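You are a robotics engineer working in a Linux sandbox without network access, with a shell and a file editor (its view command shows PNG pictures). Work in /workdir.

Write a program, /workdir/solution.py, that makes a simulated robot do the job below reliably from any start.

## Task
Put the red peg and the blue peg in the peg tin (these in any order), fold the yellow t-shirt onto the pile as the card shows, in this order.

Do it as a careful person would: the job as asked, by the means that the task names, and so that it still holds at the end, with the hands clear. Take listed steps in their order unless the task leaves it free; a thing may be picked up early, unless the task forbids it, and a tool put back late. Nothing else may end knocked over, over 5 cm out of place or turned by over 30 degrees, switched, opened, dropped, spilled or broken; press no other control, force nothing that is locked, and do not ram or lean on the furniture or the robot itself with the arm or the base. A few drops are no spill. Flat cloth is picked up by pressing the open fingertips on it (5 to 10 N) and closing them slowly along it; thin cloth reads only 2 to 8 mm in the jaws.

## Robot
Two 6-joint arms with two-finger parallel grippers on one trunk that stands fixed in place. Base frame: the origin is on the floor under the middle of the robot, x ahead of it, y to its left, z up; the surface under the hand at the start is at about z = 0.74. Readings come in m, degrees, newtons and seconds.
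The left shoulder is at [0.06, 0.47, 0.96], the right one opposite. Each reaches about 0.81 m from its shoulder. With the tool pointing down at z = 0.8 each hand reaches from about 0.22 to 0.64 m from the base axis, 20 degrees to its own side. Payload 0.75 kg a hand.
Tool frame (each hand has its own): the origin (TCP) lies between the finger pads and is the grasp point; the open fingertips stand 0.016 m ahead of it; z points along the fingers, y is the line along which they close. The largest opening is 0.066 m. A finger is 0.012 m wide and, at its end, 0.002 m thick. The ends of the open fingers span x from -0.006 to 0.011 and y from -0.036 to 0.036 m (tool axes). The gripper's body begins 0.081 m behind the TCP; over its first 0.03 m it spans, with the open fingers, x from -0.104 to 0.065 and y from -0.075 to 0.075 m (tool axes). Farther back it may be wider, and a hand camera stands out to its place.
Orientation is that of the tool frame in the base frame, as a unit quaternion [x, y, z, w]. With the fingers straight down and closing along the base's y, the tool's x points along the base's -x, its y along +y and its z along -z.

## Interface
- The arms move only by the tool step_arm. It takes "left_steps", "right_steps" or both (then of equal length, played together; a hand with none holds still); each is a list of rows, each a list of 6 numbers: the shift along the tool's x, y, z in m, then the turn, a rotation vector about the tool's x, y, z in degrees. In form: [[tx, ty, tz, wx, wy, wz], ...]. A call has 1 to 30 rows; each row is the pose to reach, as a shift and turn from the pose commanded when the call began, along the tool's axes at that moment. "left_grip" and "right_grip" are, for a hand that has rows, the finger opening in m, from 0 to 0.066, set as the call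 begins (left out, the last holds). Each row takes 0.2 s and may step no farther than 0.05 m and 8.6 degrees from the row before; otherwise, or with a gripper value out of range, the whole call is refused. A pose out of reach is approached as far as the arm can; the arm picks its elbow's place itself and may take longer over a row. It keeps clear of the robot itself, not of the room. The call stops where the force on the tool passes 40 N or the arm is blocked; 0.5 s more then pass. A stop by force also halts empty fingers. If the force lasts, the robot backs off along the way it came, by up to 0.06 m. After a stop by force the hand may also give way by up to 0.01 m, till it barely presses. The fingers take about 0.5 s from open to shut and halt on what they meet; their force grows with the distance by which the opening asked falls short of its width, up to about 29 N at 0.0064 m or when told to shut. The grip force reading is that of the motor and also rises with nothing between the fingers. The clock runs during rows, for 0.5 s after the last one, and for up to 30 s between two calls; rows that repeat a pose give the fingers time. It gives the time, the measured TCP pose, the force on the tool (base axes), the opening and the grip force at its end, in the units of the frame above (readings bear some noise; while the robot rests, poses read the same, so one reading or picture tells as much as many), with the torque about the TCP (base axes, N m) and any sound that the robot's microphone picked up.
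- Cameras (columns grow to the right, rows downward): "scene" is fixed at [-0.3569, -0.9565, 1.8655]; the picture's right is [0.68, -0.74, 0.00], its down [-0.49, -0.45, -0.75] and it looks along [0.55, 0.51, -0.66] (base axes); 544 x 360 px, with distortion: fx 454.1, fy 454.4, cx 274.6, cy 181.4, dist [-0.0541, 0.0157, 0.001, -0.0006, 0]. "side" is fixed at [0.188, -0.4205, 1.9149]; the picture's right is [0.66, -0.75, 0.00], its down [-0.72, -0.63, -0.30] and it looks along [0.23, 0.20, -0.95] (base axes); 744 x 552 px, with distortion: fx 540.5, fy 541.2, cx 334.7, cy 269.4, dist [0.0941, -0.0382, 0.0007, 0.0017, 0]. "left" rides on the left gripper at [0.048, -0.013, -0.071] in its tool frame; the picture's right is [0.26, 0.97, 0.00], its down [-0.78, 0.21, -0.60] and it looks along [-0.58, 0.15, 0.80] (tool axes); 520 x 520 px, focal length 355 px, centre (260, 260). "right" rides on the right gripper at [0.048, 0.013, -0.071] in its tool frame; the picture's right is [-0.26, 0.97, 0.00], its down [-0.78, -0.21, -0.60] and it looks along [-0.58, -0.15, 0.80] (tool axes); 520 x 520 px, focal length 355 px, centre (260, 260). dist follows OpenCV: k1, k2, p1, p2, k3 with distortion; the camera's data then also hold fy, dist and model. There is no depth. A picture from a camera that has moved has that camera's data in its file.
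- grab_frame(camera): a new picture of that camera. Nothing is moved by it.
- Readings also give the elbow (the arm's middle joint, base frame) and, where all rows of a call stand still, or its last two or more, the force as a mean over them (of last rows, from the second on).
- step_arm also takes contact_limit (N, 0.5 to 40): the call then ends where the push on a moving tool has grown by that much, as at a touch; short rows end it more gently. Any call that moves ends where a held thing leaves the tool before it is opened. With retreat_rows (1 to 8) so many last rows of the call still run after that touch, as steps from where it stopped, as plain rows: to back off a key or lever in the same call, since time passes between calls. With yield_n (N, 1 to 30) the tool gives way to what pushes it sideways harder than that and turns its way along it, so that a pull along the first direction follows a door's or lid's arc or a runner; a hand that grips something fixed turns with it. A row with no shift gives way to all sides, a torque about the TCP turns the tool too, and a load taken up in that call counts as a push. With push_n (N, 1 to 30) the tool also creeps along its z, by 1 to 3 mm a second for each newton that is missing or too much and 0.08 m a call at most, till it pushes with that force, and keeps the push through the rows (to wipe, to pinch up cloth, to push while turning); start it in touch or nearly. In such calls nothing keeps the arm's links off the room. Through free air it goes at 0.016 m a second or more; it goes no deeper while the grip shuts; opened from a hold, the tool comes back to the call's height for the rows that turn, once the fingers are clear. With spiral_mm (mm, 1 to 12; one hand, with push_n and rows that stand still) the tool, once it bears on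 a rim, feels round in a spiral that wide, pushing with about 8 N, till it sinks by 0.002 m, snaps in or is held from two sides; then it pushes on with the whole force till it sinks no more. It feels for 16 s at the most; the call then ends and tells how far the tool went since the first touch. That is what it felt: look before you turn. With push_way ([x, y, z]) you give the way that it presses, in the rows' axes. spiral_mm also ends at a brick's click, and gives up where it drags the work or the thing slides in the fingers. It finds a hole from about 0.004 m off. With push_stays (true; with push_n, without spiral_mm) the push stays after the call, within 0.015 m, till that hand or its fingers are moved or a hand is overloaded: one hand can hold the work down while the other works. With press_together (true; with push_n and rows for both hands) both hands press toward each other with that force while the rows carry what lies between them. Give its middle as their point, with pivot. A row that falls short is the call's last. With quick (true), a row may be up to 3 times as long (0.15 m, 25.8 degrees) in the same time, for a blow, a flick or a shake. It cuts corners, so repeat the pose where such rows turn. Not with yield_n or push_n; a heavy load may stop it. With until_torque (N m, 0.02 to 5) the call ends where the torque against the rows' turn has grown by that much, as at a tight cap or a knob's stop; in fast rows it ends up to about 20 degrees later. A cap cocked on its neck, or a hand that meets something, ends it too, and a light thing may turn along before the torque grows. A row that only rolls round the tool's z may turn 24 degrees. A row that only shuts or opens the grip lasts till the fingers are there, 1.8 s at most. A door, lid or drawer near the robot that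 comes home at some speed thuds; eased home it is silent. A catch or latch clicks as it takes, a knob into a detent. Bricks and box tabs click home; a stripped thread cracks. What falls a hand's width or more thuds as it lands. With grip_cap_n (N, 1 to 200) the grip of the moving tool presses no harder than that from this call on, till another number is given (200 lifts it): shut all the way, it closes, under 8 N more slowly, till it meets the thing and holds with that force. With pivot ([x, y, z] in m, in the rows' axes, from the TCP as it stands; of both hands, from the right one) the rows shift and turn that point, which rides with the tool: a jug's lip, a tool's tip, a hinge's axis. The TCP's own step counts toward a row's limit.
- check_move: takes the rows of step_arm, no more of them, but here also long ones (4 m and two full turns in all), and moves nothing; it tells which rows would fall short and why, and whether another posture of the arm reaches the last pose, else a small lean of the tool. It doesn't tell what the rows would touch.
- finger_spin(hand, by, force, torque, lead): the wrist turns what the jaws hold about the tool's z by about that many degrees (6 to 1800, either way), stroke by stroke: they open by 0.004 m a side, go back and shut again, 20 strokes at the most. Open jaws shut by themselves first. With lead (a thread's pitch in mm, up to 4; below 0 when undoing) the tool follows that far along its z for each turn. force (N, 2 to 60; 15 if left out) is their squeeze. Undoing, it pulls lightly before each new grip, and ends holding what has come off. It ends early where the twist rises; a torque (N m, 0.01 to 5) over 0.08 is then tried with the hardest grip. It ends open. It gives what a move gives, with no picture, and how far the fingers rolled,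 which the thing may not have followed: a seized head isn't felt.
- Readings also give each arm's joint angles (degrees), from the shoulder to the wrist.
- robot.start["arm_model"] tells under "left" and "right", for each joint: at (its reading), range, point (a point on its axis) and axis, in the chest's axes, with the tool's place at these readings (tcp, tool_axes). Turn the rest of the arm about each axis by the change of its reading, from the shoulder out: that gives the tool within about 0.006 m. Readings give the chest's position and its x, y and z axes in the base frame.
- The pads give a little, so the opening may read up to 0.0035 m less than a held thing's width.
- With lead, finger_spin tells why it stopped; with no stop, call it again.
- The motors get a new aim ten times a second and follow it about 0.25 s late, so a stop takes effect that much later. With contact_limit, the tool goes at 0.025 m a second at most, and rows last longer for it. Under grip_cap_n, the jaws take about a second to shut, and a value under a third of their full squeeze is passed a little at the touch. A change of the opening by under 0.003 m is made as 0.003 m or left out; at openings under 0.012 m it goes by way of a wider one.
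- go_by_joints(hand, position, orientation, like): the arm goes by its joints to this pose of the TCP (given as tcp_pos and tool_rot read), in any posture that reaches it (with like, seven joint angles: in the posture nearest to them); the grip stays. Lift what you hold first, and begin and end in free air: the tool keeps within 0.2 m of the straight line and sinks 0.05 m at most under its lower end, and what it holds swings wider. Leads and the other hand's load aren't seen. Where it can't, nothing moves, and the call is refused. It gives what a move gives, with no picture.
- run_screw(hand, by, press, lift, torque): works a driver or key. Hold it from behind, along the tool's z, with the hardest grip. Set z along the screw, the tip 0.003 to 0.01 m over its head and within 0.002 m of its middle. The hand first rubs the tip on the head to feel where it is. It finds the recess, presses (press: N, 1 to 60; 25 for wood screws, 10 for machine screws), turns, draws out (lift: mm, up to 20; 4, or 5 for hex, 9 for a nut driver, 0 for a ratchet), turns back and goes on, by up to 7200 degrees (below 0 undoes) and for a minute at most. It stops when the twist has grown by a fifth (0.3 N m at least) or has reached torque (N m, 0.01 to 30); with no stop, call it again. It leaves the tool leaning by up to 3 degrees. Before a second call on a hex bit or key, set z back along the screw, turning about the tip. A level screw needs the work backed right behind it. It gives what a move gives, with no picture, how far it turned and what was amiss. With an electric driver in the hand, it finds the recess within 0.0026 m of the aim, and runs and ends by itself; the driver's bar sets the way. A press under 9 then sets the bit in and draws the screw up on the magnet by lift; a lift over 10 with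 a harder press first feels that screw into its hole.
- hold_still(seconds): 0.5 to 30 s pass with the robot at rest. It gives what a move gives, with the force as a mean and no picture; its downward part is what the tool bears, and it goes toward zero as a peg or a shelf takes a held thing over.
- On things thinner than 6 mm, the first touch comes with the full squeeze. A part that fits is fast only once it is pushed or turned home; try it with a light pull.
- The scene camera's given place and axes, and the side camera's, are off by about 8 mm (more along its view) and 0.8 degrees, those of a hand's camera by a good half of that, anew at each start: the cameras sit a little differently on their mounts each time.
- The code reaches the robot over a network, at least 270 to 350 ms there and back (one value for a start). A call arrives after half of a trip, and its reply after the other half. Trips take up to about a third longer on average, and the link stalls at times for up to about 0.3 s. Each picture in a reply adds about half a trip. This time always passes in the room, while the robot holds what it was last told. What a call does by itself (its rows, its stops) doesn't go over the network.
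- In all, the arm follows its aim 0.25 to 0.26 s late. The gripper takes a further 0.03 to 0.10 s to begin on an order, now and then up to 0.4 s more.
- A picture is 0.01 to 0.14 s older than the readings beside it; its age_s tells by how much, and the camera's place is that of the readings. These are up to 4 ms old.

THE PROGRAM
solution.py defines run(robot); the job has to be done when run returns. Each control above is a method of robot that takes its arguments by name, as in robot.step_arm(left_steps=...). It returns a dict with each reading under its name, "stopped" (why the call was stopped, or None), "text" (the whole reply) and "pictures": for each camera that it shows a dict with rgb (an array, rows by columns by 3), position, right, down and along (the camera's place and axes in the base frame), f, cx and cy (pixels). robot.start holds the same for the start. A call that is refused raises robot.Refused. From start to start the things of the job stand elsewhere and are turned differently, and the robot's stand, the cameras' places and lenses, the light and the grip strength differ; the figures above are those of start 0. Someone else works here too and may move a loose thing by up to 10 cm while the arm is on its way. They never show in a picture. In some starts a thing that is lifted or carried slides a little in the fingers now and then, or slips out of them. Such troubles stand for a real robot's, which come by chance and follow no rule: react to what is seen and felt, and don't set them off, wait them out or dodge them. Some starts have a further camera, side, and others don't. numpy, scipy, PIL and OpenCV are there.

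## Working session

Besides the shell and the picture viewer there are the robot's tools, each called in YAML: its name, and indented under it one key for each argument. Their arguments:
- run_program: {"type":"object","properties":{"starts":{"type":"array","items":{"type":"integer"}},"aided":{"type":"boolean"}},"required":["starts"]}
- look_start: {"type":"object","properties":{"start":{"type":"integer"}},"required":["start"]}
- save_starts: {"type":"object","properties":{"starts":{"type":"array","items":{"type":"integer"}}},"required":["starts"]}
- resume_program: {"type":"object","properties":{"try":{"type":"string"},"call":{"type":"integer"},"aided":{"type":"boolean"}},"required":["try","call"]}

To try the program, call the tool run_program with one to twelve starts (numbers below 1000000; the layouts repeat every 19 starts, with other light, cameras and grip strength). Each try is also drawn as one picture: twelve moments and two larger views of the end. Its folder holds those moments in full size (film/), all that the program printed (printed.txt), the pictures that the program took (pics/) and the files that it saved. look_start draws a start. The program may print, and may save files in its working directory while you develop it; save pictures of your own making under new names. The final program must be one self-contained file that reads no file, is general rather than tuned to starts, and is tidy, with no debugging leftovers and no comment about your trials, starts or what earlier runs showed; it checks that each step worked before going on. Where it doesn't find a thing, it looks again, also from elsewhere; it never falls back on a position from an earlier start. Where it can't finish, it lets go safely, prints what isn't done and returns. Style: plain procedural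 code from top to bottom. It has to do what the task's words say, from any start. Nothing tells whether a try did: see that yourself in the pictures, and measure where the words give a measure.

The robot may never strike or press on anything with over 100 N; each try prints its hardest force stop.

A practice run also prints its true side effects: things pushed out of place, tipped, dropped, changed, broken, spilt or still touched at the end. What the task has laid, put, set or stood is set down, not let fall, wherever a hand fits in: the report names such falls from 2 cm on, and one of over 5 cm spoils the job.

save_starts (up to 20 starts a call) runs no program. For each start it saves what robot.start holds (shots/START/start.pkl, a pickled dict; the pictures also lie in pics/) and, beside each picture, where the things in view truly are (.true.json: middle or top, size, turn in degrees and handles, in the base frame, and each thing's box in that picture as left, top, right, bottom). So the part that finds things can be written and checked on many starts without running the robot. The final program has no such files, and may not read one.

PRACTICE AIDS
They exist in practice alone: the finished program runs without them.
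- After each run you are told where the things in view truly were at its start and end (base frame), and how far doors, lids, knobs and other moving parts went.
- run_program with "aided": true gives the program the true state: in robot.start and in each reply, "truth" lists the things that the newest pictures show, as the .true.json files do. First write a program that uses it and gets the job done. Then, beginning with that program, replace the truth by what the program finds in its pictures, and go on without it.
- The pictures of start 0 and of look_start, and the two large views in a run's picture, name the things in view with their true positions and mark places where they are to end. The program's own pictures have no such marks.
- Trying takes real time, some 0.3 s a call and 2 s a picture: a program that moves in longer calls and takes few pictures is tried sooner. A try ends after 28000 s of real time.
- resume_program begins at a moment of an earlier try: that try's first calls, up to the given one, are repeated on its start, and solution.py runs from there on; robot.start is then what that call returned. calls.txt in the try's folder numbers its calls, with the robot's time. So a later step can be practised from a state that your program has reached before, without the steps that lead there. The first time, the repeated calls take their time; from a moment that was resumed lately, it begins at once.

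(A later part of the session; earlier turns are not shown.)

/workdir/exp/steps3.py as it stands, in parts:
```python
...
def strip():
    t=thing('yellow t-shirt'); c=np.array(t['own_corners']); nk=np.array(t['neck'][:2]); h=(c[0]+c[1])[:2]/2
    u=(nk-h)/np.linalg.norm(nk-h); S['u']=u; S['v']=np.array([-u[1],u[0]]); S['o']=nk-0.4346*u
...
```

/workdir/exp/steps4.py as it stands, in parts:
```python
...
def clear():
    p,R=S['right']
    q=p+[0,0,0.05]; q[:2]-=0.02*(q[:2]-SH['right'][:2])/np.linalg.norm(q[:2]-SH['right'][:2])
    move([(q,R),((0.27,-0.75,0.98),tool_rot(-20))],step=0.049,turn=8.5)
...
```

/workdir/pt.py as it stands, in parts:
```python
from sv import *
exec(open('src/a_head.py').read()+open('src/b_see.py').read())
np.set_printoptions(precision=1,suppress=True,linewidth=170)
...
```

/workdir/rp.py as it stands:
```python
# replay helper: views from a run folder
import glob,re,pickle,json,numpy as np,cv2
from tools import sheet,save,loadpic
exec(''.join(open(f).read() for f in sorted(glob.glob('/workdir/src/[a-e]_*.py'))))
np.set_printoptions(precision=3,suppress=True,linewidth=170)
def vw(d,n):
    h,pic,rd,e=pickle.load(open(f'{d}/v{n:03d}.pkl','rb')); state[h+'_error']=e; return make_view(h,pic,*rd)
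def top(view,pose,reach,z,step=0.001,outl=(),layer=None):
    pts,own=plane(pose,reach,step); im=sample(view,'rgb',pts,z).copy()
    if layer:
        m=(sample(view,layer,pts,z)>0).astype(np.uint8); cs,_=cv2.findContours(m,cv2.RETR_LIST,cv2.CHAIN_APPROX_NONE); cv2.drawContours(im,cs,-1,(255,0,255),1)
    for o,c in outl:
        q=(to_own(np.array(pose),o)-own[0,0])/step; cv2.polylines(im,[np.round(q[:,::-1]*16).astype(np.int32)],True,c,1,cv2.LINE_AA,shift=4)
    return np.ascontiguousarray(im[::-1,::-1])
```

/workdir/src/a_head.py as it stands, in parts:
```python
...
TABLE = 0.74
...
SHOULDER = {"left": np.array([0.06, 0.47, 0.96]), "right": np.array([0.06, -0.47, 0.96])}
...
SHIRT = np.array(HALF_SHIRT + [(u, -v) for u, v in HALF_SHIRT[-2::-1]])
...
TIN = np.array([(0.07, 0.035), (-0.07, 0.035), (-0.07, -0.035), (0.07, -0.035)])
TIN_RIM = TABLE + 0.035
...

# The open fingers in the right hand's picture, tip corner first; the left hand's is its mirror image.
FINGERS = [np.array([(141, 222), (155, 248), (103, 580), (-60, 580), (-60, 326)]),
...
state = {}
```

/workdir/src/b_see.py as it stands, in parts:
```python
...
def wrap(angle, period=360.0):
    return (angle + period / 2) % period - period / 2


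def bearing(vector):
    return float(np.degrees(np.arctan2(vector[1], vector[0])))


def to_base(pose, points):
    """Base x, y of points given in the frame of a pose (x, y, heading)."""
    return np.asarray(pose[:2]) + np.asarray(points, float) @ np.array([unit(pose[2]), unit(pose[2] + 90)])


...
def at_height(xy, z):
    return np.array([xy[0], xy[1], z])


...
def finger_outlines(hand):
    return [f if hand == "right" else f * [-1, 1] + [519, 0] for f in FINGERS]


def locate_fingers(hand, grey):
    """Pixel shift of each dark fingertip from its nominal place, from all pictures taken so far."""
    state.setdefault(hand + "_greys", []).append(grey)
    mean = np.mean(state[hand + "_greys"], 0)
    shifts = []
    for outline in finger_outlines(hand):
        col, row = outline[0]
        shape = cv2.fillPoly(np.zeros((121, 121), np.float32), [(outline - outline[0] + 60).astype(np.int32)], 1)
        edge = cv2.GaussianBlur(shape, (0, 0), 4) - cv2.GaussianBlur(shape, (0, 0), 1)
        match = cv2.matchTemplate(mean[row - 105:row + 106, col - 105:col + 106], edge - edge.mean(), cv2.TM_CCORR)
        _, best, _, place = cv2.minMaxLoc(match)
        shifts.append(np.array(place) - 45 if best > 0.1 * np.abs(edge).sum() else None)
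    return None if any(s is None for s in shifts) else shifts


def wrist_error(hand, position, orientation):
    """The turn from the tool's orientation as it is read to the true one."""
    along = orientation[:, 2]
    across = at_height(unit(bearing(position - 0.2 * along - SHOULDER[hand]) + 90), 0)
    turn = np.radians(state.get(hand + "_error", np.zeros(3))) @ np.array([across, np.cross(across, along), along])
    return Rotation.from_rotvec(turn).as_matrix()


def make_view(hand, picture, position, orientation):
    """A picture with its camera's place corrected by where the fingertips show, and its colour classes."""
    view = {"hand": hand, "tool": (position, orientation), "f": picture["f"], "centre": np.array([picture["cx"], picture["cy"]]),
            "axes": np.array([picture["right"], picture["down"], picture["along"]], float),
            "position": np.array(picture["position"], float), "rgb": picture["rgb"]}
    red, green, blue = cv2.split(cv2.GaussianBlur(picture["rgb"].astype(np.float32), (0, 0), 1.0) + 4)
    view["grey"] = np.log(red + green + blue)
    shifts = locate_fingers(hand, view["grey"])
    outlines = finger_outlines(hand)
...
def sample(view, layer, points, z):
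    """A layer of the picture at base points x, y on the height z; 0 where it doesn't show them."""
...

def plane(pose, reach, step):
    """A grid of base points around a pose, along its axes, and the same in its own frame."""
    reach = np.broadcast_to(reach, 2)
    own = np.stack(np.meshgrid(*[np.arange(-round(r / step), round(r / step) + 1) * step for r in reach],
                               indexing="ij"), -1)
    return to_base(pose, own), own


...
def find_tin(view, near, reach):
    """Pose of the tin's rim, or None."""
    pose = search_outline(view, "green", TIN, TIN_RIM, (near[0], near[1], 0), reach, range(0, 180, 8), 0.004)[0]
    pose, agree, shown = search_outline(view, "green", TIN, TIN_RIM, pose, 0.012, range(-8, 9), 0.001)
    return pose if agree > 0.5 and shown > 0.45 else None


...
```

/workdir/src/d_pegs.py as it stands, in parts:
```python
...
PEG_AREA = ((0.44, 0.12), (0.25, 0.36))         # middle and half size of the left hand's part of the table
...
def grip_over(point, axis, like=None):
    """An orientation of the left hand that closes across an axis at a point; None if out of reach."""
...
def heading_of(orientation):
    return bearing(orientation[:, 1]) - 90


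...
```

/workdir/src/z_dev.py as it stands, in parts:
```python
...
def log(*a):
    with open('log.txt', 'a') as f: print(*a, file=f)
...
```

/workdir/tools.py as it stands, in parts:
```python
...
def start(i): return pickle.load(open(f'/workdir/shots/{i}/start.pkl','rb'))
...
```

```bash
cd /workdir; cat > t18.py <<'E'
import sys
from rp import *
def truth(k):
    T={}
    for f in glob.glob(f'shots/{k%19}/pics/*.true.json'):
        for t in json.load(open(f))['things']: T[t['name']]=t
    c=np.array(T['yellow t-shirt']['own_corners'])[:,:2]; hem=(c[0]+c[1])/2
    return T,np.array([*hem,bearing(c[1]-c[0])-90]),np.array([*T['peg tin']['centre'][:2],T['peg tin']['yaw']])
def dense(o): return np.concatenate([np.linspace(a,b,int(np.linalg.norm(b-a)/0.004)+2)[:-1] for a,b in zip(o,np.roll(o,-1,0))])
RT=np.array([(sx*(0.06+0.01*np.cos(a)),sy*(0.025+0.01*np.sin(a))) for sx,sy,r in ((1,1,1),(-1,1,-1),(-1,-1,1),(1,-1,-1)) for a in np.linspace(0,np.pi/2,4)[::r]])
def dist(v,l):
    m=(v[l]>0).astype(np.uint8)
    if l=='green':
        cs,_=cv2.findContours(m,cv2.RETR_EXTERNAL,cv2.CHAIN_APPROX_NONE); m=cv2.drawContours(m*0,[c for c in cs if cv2.contourArea(c)>800],-1,1,-1)
    return cv2.distanceTransform(m,cv2.DIST_L2,5)-cv2.distanceTransform(1-m,cv2.DIST_L2,5)
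def fit(views,shirt,tin):
    for v in views: v['dy']=dist(v,'yellow'); v['dg']=dist(v,'green'); v['clear']=cv2.erode(v['free'],np.ones((9,9)),borderValue=0)
    S=to_base(shirt,dense(SHIRT))[None]; N=to_base(tin,dense(RT))[None]
    def mis(x):
        state['left_error']=x[:3]; r=[]
        for v in views:
            for l,P,z in (('dy',S,TABLE+.002),('dg',N,TIN_RIM)):
                P=P-x[3:5]*.004; z=z-x[5]*.004
                r.append(sample(v,l,P,z)[0]*(sample(v,'clear',P,z)[0]>.99))
        return np.concatenate(r+[0.1*x])
    J=lambda x:np.stack([mis(x+d)-mis(x-d) for d in .1*np.eye(6)],1)/.2
    best=None
    for x0 in ([0,0,0],[3,0,0],[-3,0,0],[0,3,0],[0,-3,0]):
        f=least_squares(mis,np.r_[x0,0,0,0.],J,loss='cauchy',f_scale=15,max_nfev=30); f=least_squares(mis,f.x,J,loss='cauchy',f_scale=2,max_nfev=30)
        if best is None or f.cost<best.cost: best=f
    r=best.fun[best.fun!=0]
    return best.x[:3].round(1),(best.x[3:]*4).round(),np.median(np.abs(r)).round(1)
if __name__=='__main__':
  for d in sorted(glob.glob(f'runs/{sys.argv[1]}_*')):
    k=int(d.split('start')[-1]); T,shirt,tin=truth(k); state.clear()
    vs=[vw(d,n) for n in (3,5,7,9,11)]; vs=[vw(d,n) for n in (3,5,7)]
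    print(k,re.search(r'ERR left.*',open(d+'/log.txt').read()+'ERR left').group(0)); 
    print('   all',*fit(vs,shirt,tin)); 
    for v in vs[:2]: print('      ',*fit([v],shirt,tin))
E
python3 t18.py 025
```

```text
1016 ERR left [-1.5899  1.9194  0.4922]
   all [-1.9  1.7 -0.2] [-2. -2. -2.] 2.6
       [-0.4  0.9 -3.2] [-14. -24.   6.] 1.8
       [-2.7 -0.1 -0. ] [-5. -2.  1.] 2.7
1019 ERR left [ 0.5581 -1.0566  0.7554]
   all [ 0.8 -0.7  0.5] [-1. -0.  1.] 1.0
       [ 1.2 -0.7  0.5] [ 0. -1.  4.] 0.7
       [1.1 0.8 1.1] [1. 1. 4.] 0.9
1064 ERR left [-1.1865 -0.8692 -8.522 ]
   all [-0.3 -3.9 -4.5] [-0. -2. -3.] 1.3
       [ 0.1 -3.  -4.4] [ 4. -0. -0.] 1.1
       [-0.7 -4.6 -0.3] [-0. -1.  1.] 1.1
1084 ERR left [ 1.1516  2.1325 -0.5466]
   all [1.4 1.7 0.2] [0. 3. 2.] 1.4
       [1.  1.9 0.9] [1. 8. 2.] 1.1
       [ 1.1  1.6 -1.1] [-1.  4.  1.] 1.2
1120 ERR left
   all [-4.7  0.6  2.1] [-13.   1.  -5.] 2.0
       [-3.5 -0.7 -0.2] [-14. -23.  -9.] 1.3
       [-5.2  0.5  2.5] [-12.   1. -11.] 1.2
1126 ERR left [-0.5146 -1.7586 -1.2003]
   all [ 0.7 -3.5  1.2] [ 2.  1. -1.] 1.4
       [ 2.5 -2.7  0.4] [ 7. -5.  8.] 1.0
       [ 0.7 -4.4  3.1] [1. 1. 2.] 1.1
1142 ERR left [-5.4015  4.3481 -5.5915]
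   all [-0.7  0.7  2.6] [-2. -2. -2.] 1.2
       [-0.3  0.2  2.4] [-4. -6.  1.] 1.1
       [-0.3  0.6  2.3] [-1. -1.  1.] 1.1
916 ERR left [-1.6082 -0.7148  3.2275]
   all [-2.2  3.4 -3.8] [-4. -6.  2.] 1.6
       [-2.7  2.4 -4. ] [-10.  -8.  -4.] 1.1
       [-2.8  2.8 -5.7] [-5. -6.  3.] 0.6
920 ERR left [0.266  2.3995 3.5208]
   all [-0.4  4.3 -0.5] [-2.  2.  5.] 1.4
       [-1.1  4.1 -0.1] [-4.  6.  3.] 0.7
       [-0.   2.4 -4.4] [-4. -2.  4.] 0.6
938 ERR left [-2.2996  3.5355 -2.7184]
   all [-1.3  2.2 -0.4] [ 0. -2. -0.] 1.3
       [-0.9  1.4 -0.7] [-3. -7.  2.] 1.1
       [-1.3  1.6 -1.9] [-1. -1.  4.] 1.2
956 ERR left [-0.553   1.8584 -0.987 ]
   all [ 0.   0.7 -0.3] [-2.  0. -2.] 1.2
       [ 1.5  0.5 -0.6] [-1. -7.  8.] 1.0
       [ 0.3  0.8 -0.7] [-1.  2.  1.] 1.0
972 ERR left [-1.0691 -2.1085 -2.7911]
   all [-0.6 -2.6 -2.9] [ 2. -1. -3.] 1.5
       [ 0.8 -3.  -4.2] [ -0. -12.   3.] 0.9
       [-0.7 -3.3 -1.1] [ 0. -1.  0.] 1.2
```

```bash
cd /workdir; python3 - <<'E'
import pickle
s=pickle.load(open('shots/2/start.pkl','rb'))
print([ (j['range']) for j in s['arm_model']['left']['joints']] if 'joints' in s['arm_model']['left'] else s['arm_model']['left'])
E
cat > t19.py <<'E'
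import sys
from rp import *
def grey(pic):
    r,g,b=cv2.split(cv2.GaussianBlur(pic['rgb'].astype(np.float32),(0,0),1.0)+4); return np.log(r+g+b)
def loc(hand,greys,mode):
    im={'mean':np.mean,'max':np.max,'med':np.median}[mode[:4].strip('_')](greys,0); out=[]
    for outline in finger_outlines(hand):
        col,row=outline[0]
        shape=cv2.fillPoly(np.zeros((121,121),np.float32),[(outline-outline[0]+60).astype(np.int32)],1)
        edge=cv2.GaussianBlur(shape,(0,0),4)-cv2.GaussianBlur(shape,(0,0),1)
        m=cv2.matchTemplate(im[row-105:row+106,col-105:col+106],edge-edge.mean(),cv2.TM_CCORR)
        _,best,_,pl=cv2.minMaxLoc(m); out+=list(np.array(pl)-45)
    return np.array(out)
res={}
for d in sorted(glob.glob('runs/02[1-5]_*')):
  P=[pickle.load(open(f,'rb')) for f in sorted(glob.glob(d+'/v*.pkl'))]
  for hand in ('left','right'):
    G=[grey(p[1]) for p in P if p[0]==hand][:12]
    if len(G)<6: continue
    ref=loc(hand,G,'mean')
    for mode in ('mean','max_'):
        for n in (1,2,3,4,len(G)):
            e=np.abs(loc(hand,G[:n],mode)-ref).max(); res.setdefault((hand,mode,min(n,5)),[]).append(e)
            if e>5 and n>1: print(d,hand,mode,n,loc(hand,G[:n],mode),ref)
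for k,v in res.items(): print(k,len(v),np.percentile(v,(50,90,100)))
E
python3 t19.py
```

```text
{'at': [50.44, 8.14, 0.0, 80.55, 0.06, 92.18, 50.14], 'range': [[-175.0, 175.0], [-104.0, 70.0], [0.0, 0.0], [2.0, 178.0], [-175.0, 175.0], [-105.0, 126.0], [-175.0, 175.0]], 'point': [[0.06, 0.47, -0.0481], [0.06, 0.47, 0.0], [0.06, 0.47, 0.0], [0.1246, 0.3918, 0.2885], [0.2519, 0.2377, 0.2931], [0.3156, 0.1606, 0.2954], [0.3145, 0.1617, 0.1907]], 'axis': [[0.0, 0.0, -1.0], [0.7709, 0.6369, 0.0], [0.0, 0.0, 0.0], [0.7709, 0.6369, 0.0], [-0.6368, 0.7707, -0.023], [0.7709, 0.6369, -0.0011], [0.0105, -0.0109, 0.9999]], 'slides': [False, False, False, False, False, False, False], 'tcp': [0.3136, 0.1628, 0.0957], 'tool_axes': [[-0.9999, 0.0044, 0.0097], [0.0045, 0.9999, 0.0108], [-0.0097, 0.0109, -0.9999]]}
runs/023_start1104 right max_ 3 [-27 -29  16 -36] [-28 -29  15 -45]
runs/023_start1104 right max_ 4 [-27 -29  16 -36] [-28 -29  15 -45]
runs/023_start1104 right max_ 12 [-28 -30  16 -36] [-28 -29  15 -45]
runs/025_start1120 left max_ 2 [  6 -26 -45 -40] [  6 -26 -25 -40]
runs/025_start1120 left max_ 3 [  6 -26 -19 -40] [  6 -26 -25 -40]
runs/025_start1120 left max_ 4 [  6 -26 -19 -40] [  6 -26 -25 -40]
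runs/025_start1142 left mean 2 [ -1  -3 -39   3] [-1 -3 10 -3]
('right', 'mean', 1) 60 [0.5 1.  8. ]
('right', 'mean', 2) 60 [0. 1. 1.]
('right', 'mean', 3) 60 [0. 1. 1.]
('right', 'mean', 4) 60 [0. 1. 1.]
('right', 'mean', 5) 60 [0. 0. 0.]
('right', 'max_', 1) 60 [0.5 1.  8. ]
('right', 'max_', 2) 60 [0. 1. 1.]
('right', 'max_', 3) 60 [1. 1. 9.]
('right', 'max_', 4) 60 [0. 1. 9.]
('right', 'max_', 5) 60 [0. 1. 9.]
('left', 'mean', 1) 12 [ 0.5  1.  20. ]
('left', 'mean', 2) 12 [ 0.  1. 49.]
('left', 'mean', 3) 12 [0. 1. 5.]
('left', 'mean', 4) 12 [0.  0.9 1. ]
('left', 'mean', 5) 12 [0. 0. 0.]
('left', 'max_', 1) 12 [ 0.5  1.  20. ]
('left', 'max_', 2) 12 [ 1.  1. 20.]
('left', 'max_', 3) 12 [0.5 1.  6. ]
('left', 'max_', 4) 12 [0.5 1.  6. ]
('left', 'max_', 5) 12 [1. 1. 1.]
```

```bash
cd /workdir; python3 - <<'E'
s=open('src/b_see.py').read()
a=s.index('def locate_fingers('); b=s.index('def wrist_error(')
s=s[:a]+'''def locate_fingers(hand, grey):
    """Finds the dark, open fingertips in all pictures so far, and from them how the camera sits on its mount."""
    state.setdefault(hand + "_greys", []).append(grey)
    mean = cv2.copyMakeBorder(np.mean(state[hand + "_greys"], 0), 20, 20, 20, 20, cv2.BORDER_REPLICATE)
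    outlines, rows, moved = [], [], []
    for outline, depth in zip(finger_outlines(hand), (0.1012, 0.0912)):
        col, row = outline[0] + 20
        shape = cv2.fillPoly(np.zeros((121, 121), np.float32), [(outline - outline[0] + 60).astype(np.int32)], 1)
        edge = cv2.GaussianBlur(shape, (0, 0), 4) - cv2.GaussianBlur(shape, (0, 0), 1)
        match = cv2.matchTemplate(mean[row - 115:row + 116, col - 115:col + 116], edge - edge.mean(), cv2.TM_CCORR)
        _, best, _, place = cv2.minMaxLoc(match)
        if best < 0.1 * np.abs(edge).sum():
            return
        shift = np.array(place) - 55
        outlines.append(outline + shift)
        x, y = (outlines[-1][0] - CENTRE) / FOCAL
        rows += [(-1, 0, x), (0, -1, y)]
        moved += list(shift * depth / FOCAL)
    state[hand + "_fingers"] = outlines
    state[hand + "_mount"] = np.linalg.lstsq(np.array(rows), np.array(moved), rcond=None)[0]


'''+s[b:]
a=s.index('def make_view('); b=s.index('def plane(')
s=s[:a]+'''def hulls(mask):
    """A mask with each of its larger patches filled out to its convex hull."""
    closed = cv2.morphologyEx(mask.astype(np.uint8), cv2.MORPH_CLOSE, np.ones((5, 5)))
    filled = np.zeros_like(closed)
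    for contour in cv2.findContours(closed, cv2.RETR_EXTERNAL, cv2.CHAIN_APPROX_NONE)[0]:
        if len(contour) > 100:
            cv2.fillConvexPoly(filled, cv2.convexHull(contour), 1)
    return filled > 0


def make_view(hand, picture, position, orientation, is_open=True):
    """A picture with its camera's data and a layer for each colour: 1 where it is, -1 where not, 0 where hidden."""
    view = {"hand": hand, "tool": (position, orientation), "f": picture["f"], "centre": np.array([picture["cx"], picture["cy"]]),
            "axes": np.array([picture["right"], picture["down"], picture["along"]], float),
            "position": np.array(picture["position"], float), "rgb": picture["rgb"]}
    red, green, blue = cv2.split(cv2.GaussianBlur(picture["rgb"].astype(np.float32), (0, 0), 1.0) + 4)
    view["grey"] = np.log(red + green + blue)
    free = np.ones(picture["rgb"].shape[:2], np.uint8)
    if is_open:
        locate_fingers(hand, view["grey"])
        for outline in state.get(hand + "_fingers", finger_outlines(hand)):
            cv2.fillPoly(free, [outline.astype(np.int32)], 0)
        free = cv2.erode(free, np.ones((17, 17) if hand + "_fingers" in state else (61, 61), np.uint8))
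    warm, gold = np.log(red / green), np.log(green / blue)
    lit = np.maximum(np.maximum(red, green), blue) > 30
    view["free"] = free.astype(np.float32)
    for name, mask in (("yellow", lit & (gold - 0.7 * warm > 0.4) & (warm > -0.02) & (gold > 0.5)),
                       ("red", lit & (warm > 0.55) & (warm - gold > 0.4)),
                       ("blue", lit & (warm + gold < -0.08) & (gold < 0)),
                       ("cool", lit & (warm + gold < 0.15)),
                       ("green", hulls((free > 0) & (green > 20) & (warm < 0.05) & (red < 190) & (gold > 0) & (gold < 0.6)
                                       & (gold - warm > 0.09)))):
        view[name] = np.where(mask, 1, -1).astype(np.float32) * view["free"]
    return view


def sample(view, layer, points, z):
    """A layer of the picture at base points x, y on the height z; 0 where it doesn't show them."""
    tcp, turn = view["tool"][0], wrist_error(view["hand"], *view["tool"])
    points = np.concatenate([points, np.full(points.shape[:-1] + (1,), z)], -1)
    rays = ((points - tcp) @ turn + tcp - view["position"]) @ view["axes"].T - state.get(view["hand"] + "_mount", 0)
    pixels = (view["centre"] - 0.5 + view["f"] * rays[..., :2] / np.maximum(rays[..., 2:], 1e-3)).astype(np.float32)
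    return cv2.remap(view[layer], np.clip(pixels, -9, 9999), None, cv2.INTER_LINEAR)


'''+s[b:]
open('src/b_see.py','w').write(s)
s=open('src/a_head.py').read()
s=s.replace("# The open fingers in the right","FOCAL, CENTRE = 355.0, np.array([260, 260])     # of the hand cameras, in pixels\n# The open fingers in the right")
open('src/a_head.py','w').write(s)
E
cat > t20.py <<'E'
import sys
from t18 import *
ims=[]
for d in sorted(glob.glob('runs/025_*'))+sorted(glob.glob('runs/014_*')):
    k=int(d.split('start')[-1]); T,shirt,tin=truth(k); state.clear()
    fs=[int(f[-7:-4]) for f in sorted(glob.glob(d+'/v*.pkl')) if pickle.load(open(f,'rb'))[0]=='left']
    if not fs: continue
    L=open(d+'/log.txt').read(); ns=[int(x) for x in re.findall(r'#(\d+) find_tin',L)]
    for n in fs[:4]: vw(d,n)
    out=[]
    for n in ns[:8]:
        v=vw(d,n); near=v['tool'][0][2]<0.93
        t=find_tin(v,tin if near else PEG_AREA[0],0.12 if near else 0.33)
        out.append('None' if t is None else str(int(np.linalg.norm(t[:2]-tin[:2])*1000)))
        if n in (ns[0],ns[1],ns[min(len(ns)-1,5)],ns[min(len(ns)-1,6)]): ims.append(top(v,tin,(0.1,0.07),TIN_RIM,0.001,outl=[] if t is None else [(to_base(t,TIN),(255,0,0))],layer='green'))
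    print(k,out)
while len(ims)%16: ims.append(ims[0]*0)
cv2.imwrite('v/a.png',np.vstack([np.hstack(ims[i:i+16]) for i in range(0,len(ims),16)])[...,::-1])
E
python3 t20.py
```

```text
1016 ['17', '5', '14', '6', '6', '6', '7', '12']
1019 ['5', '1', '3', '8', '9', '9', '6', '7']
1064 ['28', '8', '26', '12', '11', '8', '3', '15']
1084 ['9', '3', '12', '7', '7', '3', '6', '12']
1120 ['33', 'None', '35', 'None', '26', 'None', 'None']
1126 ['11', '8', '15', '11', '10', '12', '11', '11']
1142 ['17', '3', '14', '21', '17', '25', '23']
916 ['16', '11', '17', '17', '18', '12', '14', '32']
920 ['21', '4', '20', '5', '7', '5', '6', '16']
938 ['11', '5', '13', '1', '1', '8', '8', '7']
956 ['3', '2', '4', '3', '4', '4', '1', '8']
972 ['23', '6', '18', '9', '11', '6', '6', '9']
```

View /workdir/v/a.png

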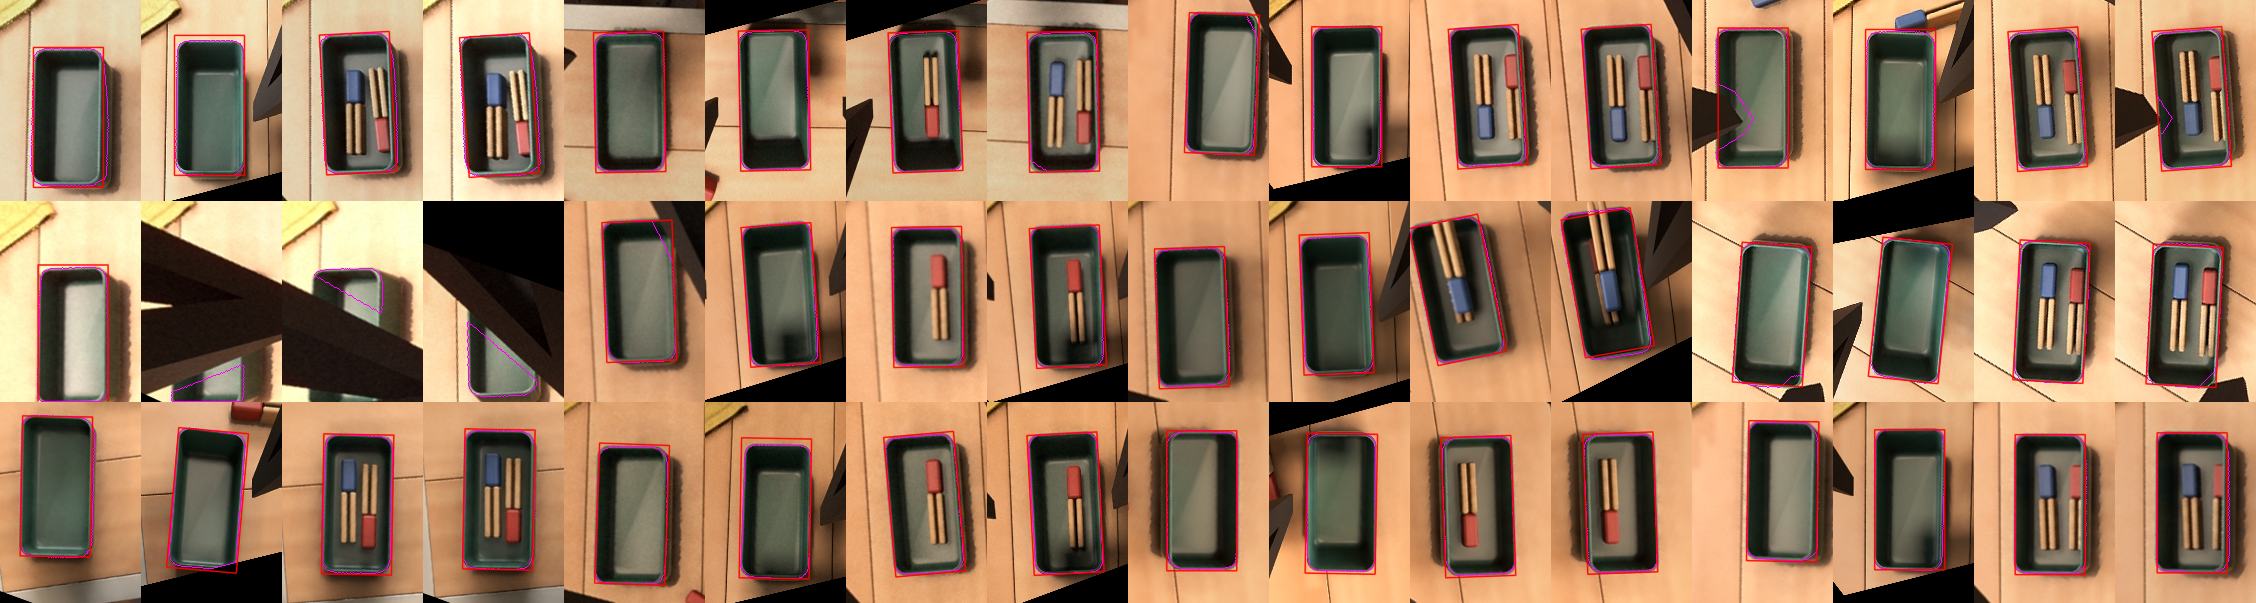

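```bash
cd /workdir; for k in 1142 1016 920; do awk '/find_peg\(view,blue,\[/{f=1} f{print} /carry_peg/{if(f)exit}' runs/025_start$k/log.txt | cut -c1-120; done; cat > t21.py <<'E'
from t18 import *
for l in range(19):
    T,shirt,tin=truth(l); out=[]
    for n in ('red peg','blue peg','peg tin'):
        c=T[n]['centre']; p=at_height(c,TABLE); o=grip_over(p,T[n]['yaw'])
        out.append(f"{c[0]:.2f},{c[1]:.2f} "+('None' if o is None else f"lean {np.degrees(np.arccos(-o[2,2])):.0f} rel {wrap(heading_of(o)-bearing(p-SHOULDER['left'])):.0f}"))
    print(l,*out,sep=' | ')
E
python3 t21.py
```

```text
45.6 #32 find_peg(view,blue,[ 0.451  0.281 16.035],0.1500) -> [ 0.459  0.282 11.728]
      mv t=47.5 #33 p=[0.4563 0.2817 0.8009] d=[-3  0  2] F=[-7.3, 3.5, 0.8] gap=0.0419  
      mv t=48.8 #34 p=[0.4579 0.2805 0.78  ] d=[-4 -1  2] F=[-7.5, 4.3, 1.8] gap=0.0419  
      mv t=50.3 #35 p=[0.4594 0.2794 0.759 ] d=[-3 -3  2] F=[-8.9, 2.9, 5.6] gap=0.0419  
      mv t=52.0 #36 p=[0.4599 0.2792 0.758 ] d=[-3 -3  1] F=[-7.0, 3.2, 3.6] gap=0.0148  
      mv t=53.7 #37 p=[0.4549 0.2827 0.8142] d=[-4  1 -9] F=[2.0, -2.1, -5.3] gap=0.0148  
      mv t=56.8 #38 p=[0.441  0.1032 0.8247] d=[-3  0  2] F=[-9.8, 8.9, 0.0] gap=0.0148  
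      mv t=57.9 #39 p=[0.4423 0.1021 0.8088] d=[-1 -2  4] F=[-3.5, 4.0, 2.9] gap=0.0148  
      mv t=59.2 #40 p=[0.4453 0.1002 0.7921] d=[ 1 -5 10] F=[0.7, -0.6, 6.5] gap=0.015  
      mv t=60.6 #41 p=[0.4487 0.0975 0.7838] d=[  5 -10  27] F=[-3.5, 2.8, 23.8] gap=0.0148  
      mv t=62.2 #42 p=[0.4524 0.0988 0.7771] d=[ 9 -8 20] F=[0.7, -0.4, 15.4] gap=0.0263  
      mv t=64.1 #43 p=[0.4611 0.091  0.8423] d=[ 0  1 -5] F=[-7.1, 6.5, -1.1] gap=0.0259  
64.1 #43 carry_peg([ 0.459  0.282 11.728],[ 0.455  0.105 99.   ],1.0000) -> [0.452 0.099 0.777]
41.9 #30 find_peg(view,blue,[  0.406   0.182 269.015],0.1500) -> [  0.404   0.179 270.236]
      mv t=43.7 #31 p=[0.402  0.1808 0.8019] d=[-2  2  3] F=[-5.5, 4.6, 2.0] gap=0.0418  
      mv t=45.0 #32 p=[0.4039 0.1787 0.7804] d=[-1  1  3] F=[-4.4, 4.7, 2.8] gap=0.0418  
      mv t=46.4 #33 p=[0.4043 0.1782 0.7593] d=[-1  0  4] F=[-4.7, 4.0, 2.9] gap=0.0418  
      mv t=48.1 #34 p=[0.4054 0.177  0.7591] d=[ 0 -1  3] F=[-5.9, 5.3, 2.7] gap=0.0148  
      mv t=49.7 #35 p=[0.4009 0.1813 0.8196] d=[ -3   2 -10] F=[1.4, -1.4, -5.1] gap=0.0148  
      mv t=52.1 #36 p=[0.4973 0.0256 0.8319] d=[0 1 2] F=[-11.6, 12.8, 0.0] gap=0.0148  
      mv t=53.2 #37 p=[0.4988 0.0242 0.8186] d=[ 2 -1  7] F=[-0.6, -0.2, 2.3] gap=0.0148  
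      mv t=54.5 #38 p=[0.4979 0.0249 0.7941] d=[ 2 -1  7] F=[0.7, -0.1, 3.3] gap=0.0148  
      mv t=55.9 #39 p=[0.4979 0.0247 0.7713] d=[ 3 -1  7] F=[1.8, -1.1, 2.8] gap=0.0148  
      mv t=57.4 #40 p=[0.4988 0.0252 0.7698] d=[ 4 -1  6] F=[-1.0, 0.6, 3.0] gap=0.0256  
      mv t=59.0 #41 p=[0.4985 0.026  0.82  ] d=[ -4   1 -20] F=[2.1, -2.3, -5.2] gap=0.0258  
59.0 #41 carry_peg([  0.404   0.179 270.236],[ 0.488  0.022 92.   ],-1.0000) -> [0.499 0.025 0.77 ]
47.3 #32 find_peg(view,blue,[  0.303   0.015 351.414],0.1500) -> [  0.303   0.011 347.427]
      mv t=49.3 #33 p=[0.3039 0.0127 0.8015] d=[0 2 2] F=[-4.7, 10.2, 1.5] gap=0.0418  
      mv t=50.6 #34 p=[0.3045 0.0121 0.7799] d=[1 2 3] F=[-2.7, 5.7, 2.7] gap=0.0418  
      mv t=52.0 #35 p=[0.3034 0.0099 0.7601] d=[1 1 4] F=[-3.1, 4.1, 2.1] gap=0.0418  
      mv t=53.7 #36 p=[0.3045 0.0082 0.76  ] d=[ 2 -1  4] F=[1.6, -0.4, 2.7] gap=0.015  
      mv t=55.4 #37 p=[0.3009 0.0155 0.8099] d=[ -3   4 -13] F=[0.2, -2.0, -5.5] gap=0.015  
      mv t=57.9 #38 p=[0.3549 0.2437 0.82  ] d=[ 0 -1 -3] F=[6.6, -4.6, -3.8] gap=0.015  
      mv t=59.0 #39 p=[0.3573 0.2421 0.8107] d=[ 2 -2  6] F=[1.7, -1.7, 2.3] gap=0.015  
      mv t=60.3 #40 p=[0.3559 0.2431 0.7856] d=[ 2 -3  5] F=[1.0, -1.9, 3.0] gap=0.015  
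      mv t=61.8 #41 p=[0.3586 0.2421 0.774 ] d=[ 6 -5 14] F=[-3.1, 2.9, 25.0] gap=0.015  
      mv t=63.3 #42 p=[0.3599 0.2421 0.7738] d=[ 7 -5 14] F=[-2.7, 2.4, 24.7] gap=0.0245  
      mv t=65.2 #43 p=[0.3626 0.2386 0.8369] d=[-4  1 -7] F=[0.3, -0.2, -4.2] gap=0.0258  
65.2 #43 carry_peg([  0.303   0.011 347.427],[  0.353   0.234 167.   ],-1.0000) -> [0.36  0.242 0.774]
0 | 0.32,0.20 lean 0 rel 66 | 0.28,0.01 lean 0 rel -11 | 0.40,0.07 lean 0 rel -40
1 | 0.32,0.29 lean 0 rel -47 | 0.41,0.11 lean 0 rel 67 | 0.45,0.22 lean 0 rel -57
2 | 0.29,0.07 lean 0 rel 27 | 0.45,0.28 lean nan rel 31 | 0.45,0.12 lean 0 rel -48
3 | 0.32,-0.00 lean 0 rel -17 | 0.38,0.03 lean 0 rel -75 | 0.49,0.07 lean 0 rel -47
4 | 0.37,0.03 lean 0 rel 72 | 0.27,0.25 lean 0 rel 37 | 0.42,0.18 lean 0 rel 62
5 | 0.28,0.15 lean 0 rel 85 | 0.26,-0.08 None | 0.40,0.02 lean 0 rel -37
6 | 0.37,0.12 lean 0 rel -31 | 0.32,0.17 lean 0 rel -30 | 0.46,0.08 lean 0 rel -52
7 | 0.35,0.23 lean 0 rel 8 | 0.30,0.07 lean 0 rel 85 | 0.45,0.12 lean 0 rel -48
8 | 0.46,0.16 lean 0 rel -60 | 0.30,0.01 lean 0 rel 58 | 0.35,0.24 lean 0 rel 29
9 | 0.39,0.01 lean 0 rel -27 | 0.40,0.18 lean 0 rel -50 | 0.49,0.02 lean 9 rel -44
10 | 0.36,0.33 lean 0 rel -83 | 0.35,0.13 lean 0 rel -46 | 0.45,0.17 lean 0 rel -52
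11 | 0.30,0.03 lean 0 rel -54 | 0.34,0.16 lean 0 rel 9 | 0.45,0.07 lean 0 rel -44
12 | 0.43,0.01 lean 0 rel -62 | 0.29,-0.12 lean 12 rel 45 | 0.33,0.11 lean 0 rel 56
13 | 0.31,0.07 lean 0 rel 55 | 0.37,-0.08 lean 12 rel 55 | 0.45,0.07 lean 0 rel -44
14 | 0.38,0.23 lean 0 rel 47 | 0.34,0.00 lean 0 rel 24 | 0.45,0.12 lean 0 rel -48
15 | 0.29,0.03 lean 0 rel 8 | 0.30,0.29 lean 0 rel 64 | 0.45,0.17 lean 0 rel -52
16 | 0.38,0.03 lean 0 rel -72 | 0.29,0.12 lean 3 rel -67 | 0.35,0.24 lean 0 rel 42
17 | 0.33,0.06 lean 0 rel -25 | 0.39,0.13 lean 0 rel -11 | 0.49,0.12 lean 0 rel -51
18 | 0.46,0.21 lean 0 rel 33 | 0.44,0.08 lean 0 rel 88 | 0.55,0.07 lean 12 rel -50/workdir/t21.py:6: RuntimeWarning: invalid value encountered in arccos
  out.append(f"{c[0]:.2f},{c[1]:.2f} "+('None' if o is None else f"lean {np.degrees(np.arccos(-o[2,2])):.0f} rel {wrap(heading_of(o)-bearing(p-SHOULDER['left'])):.0f}"))
```

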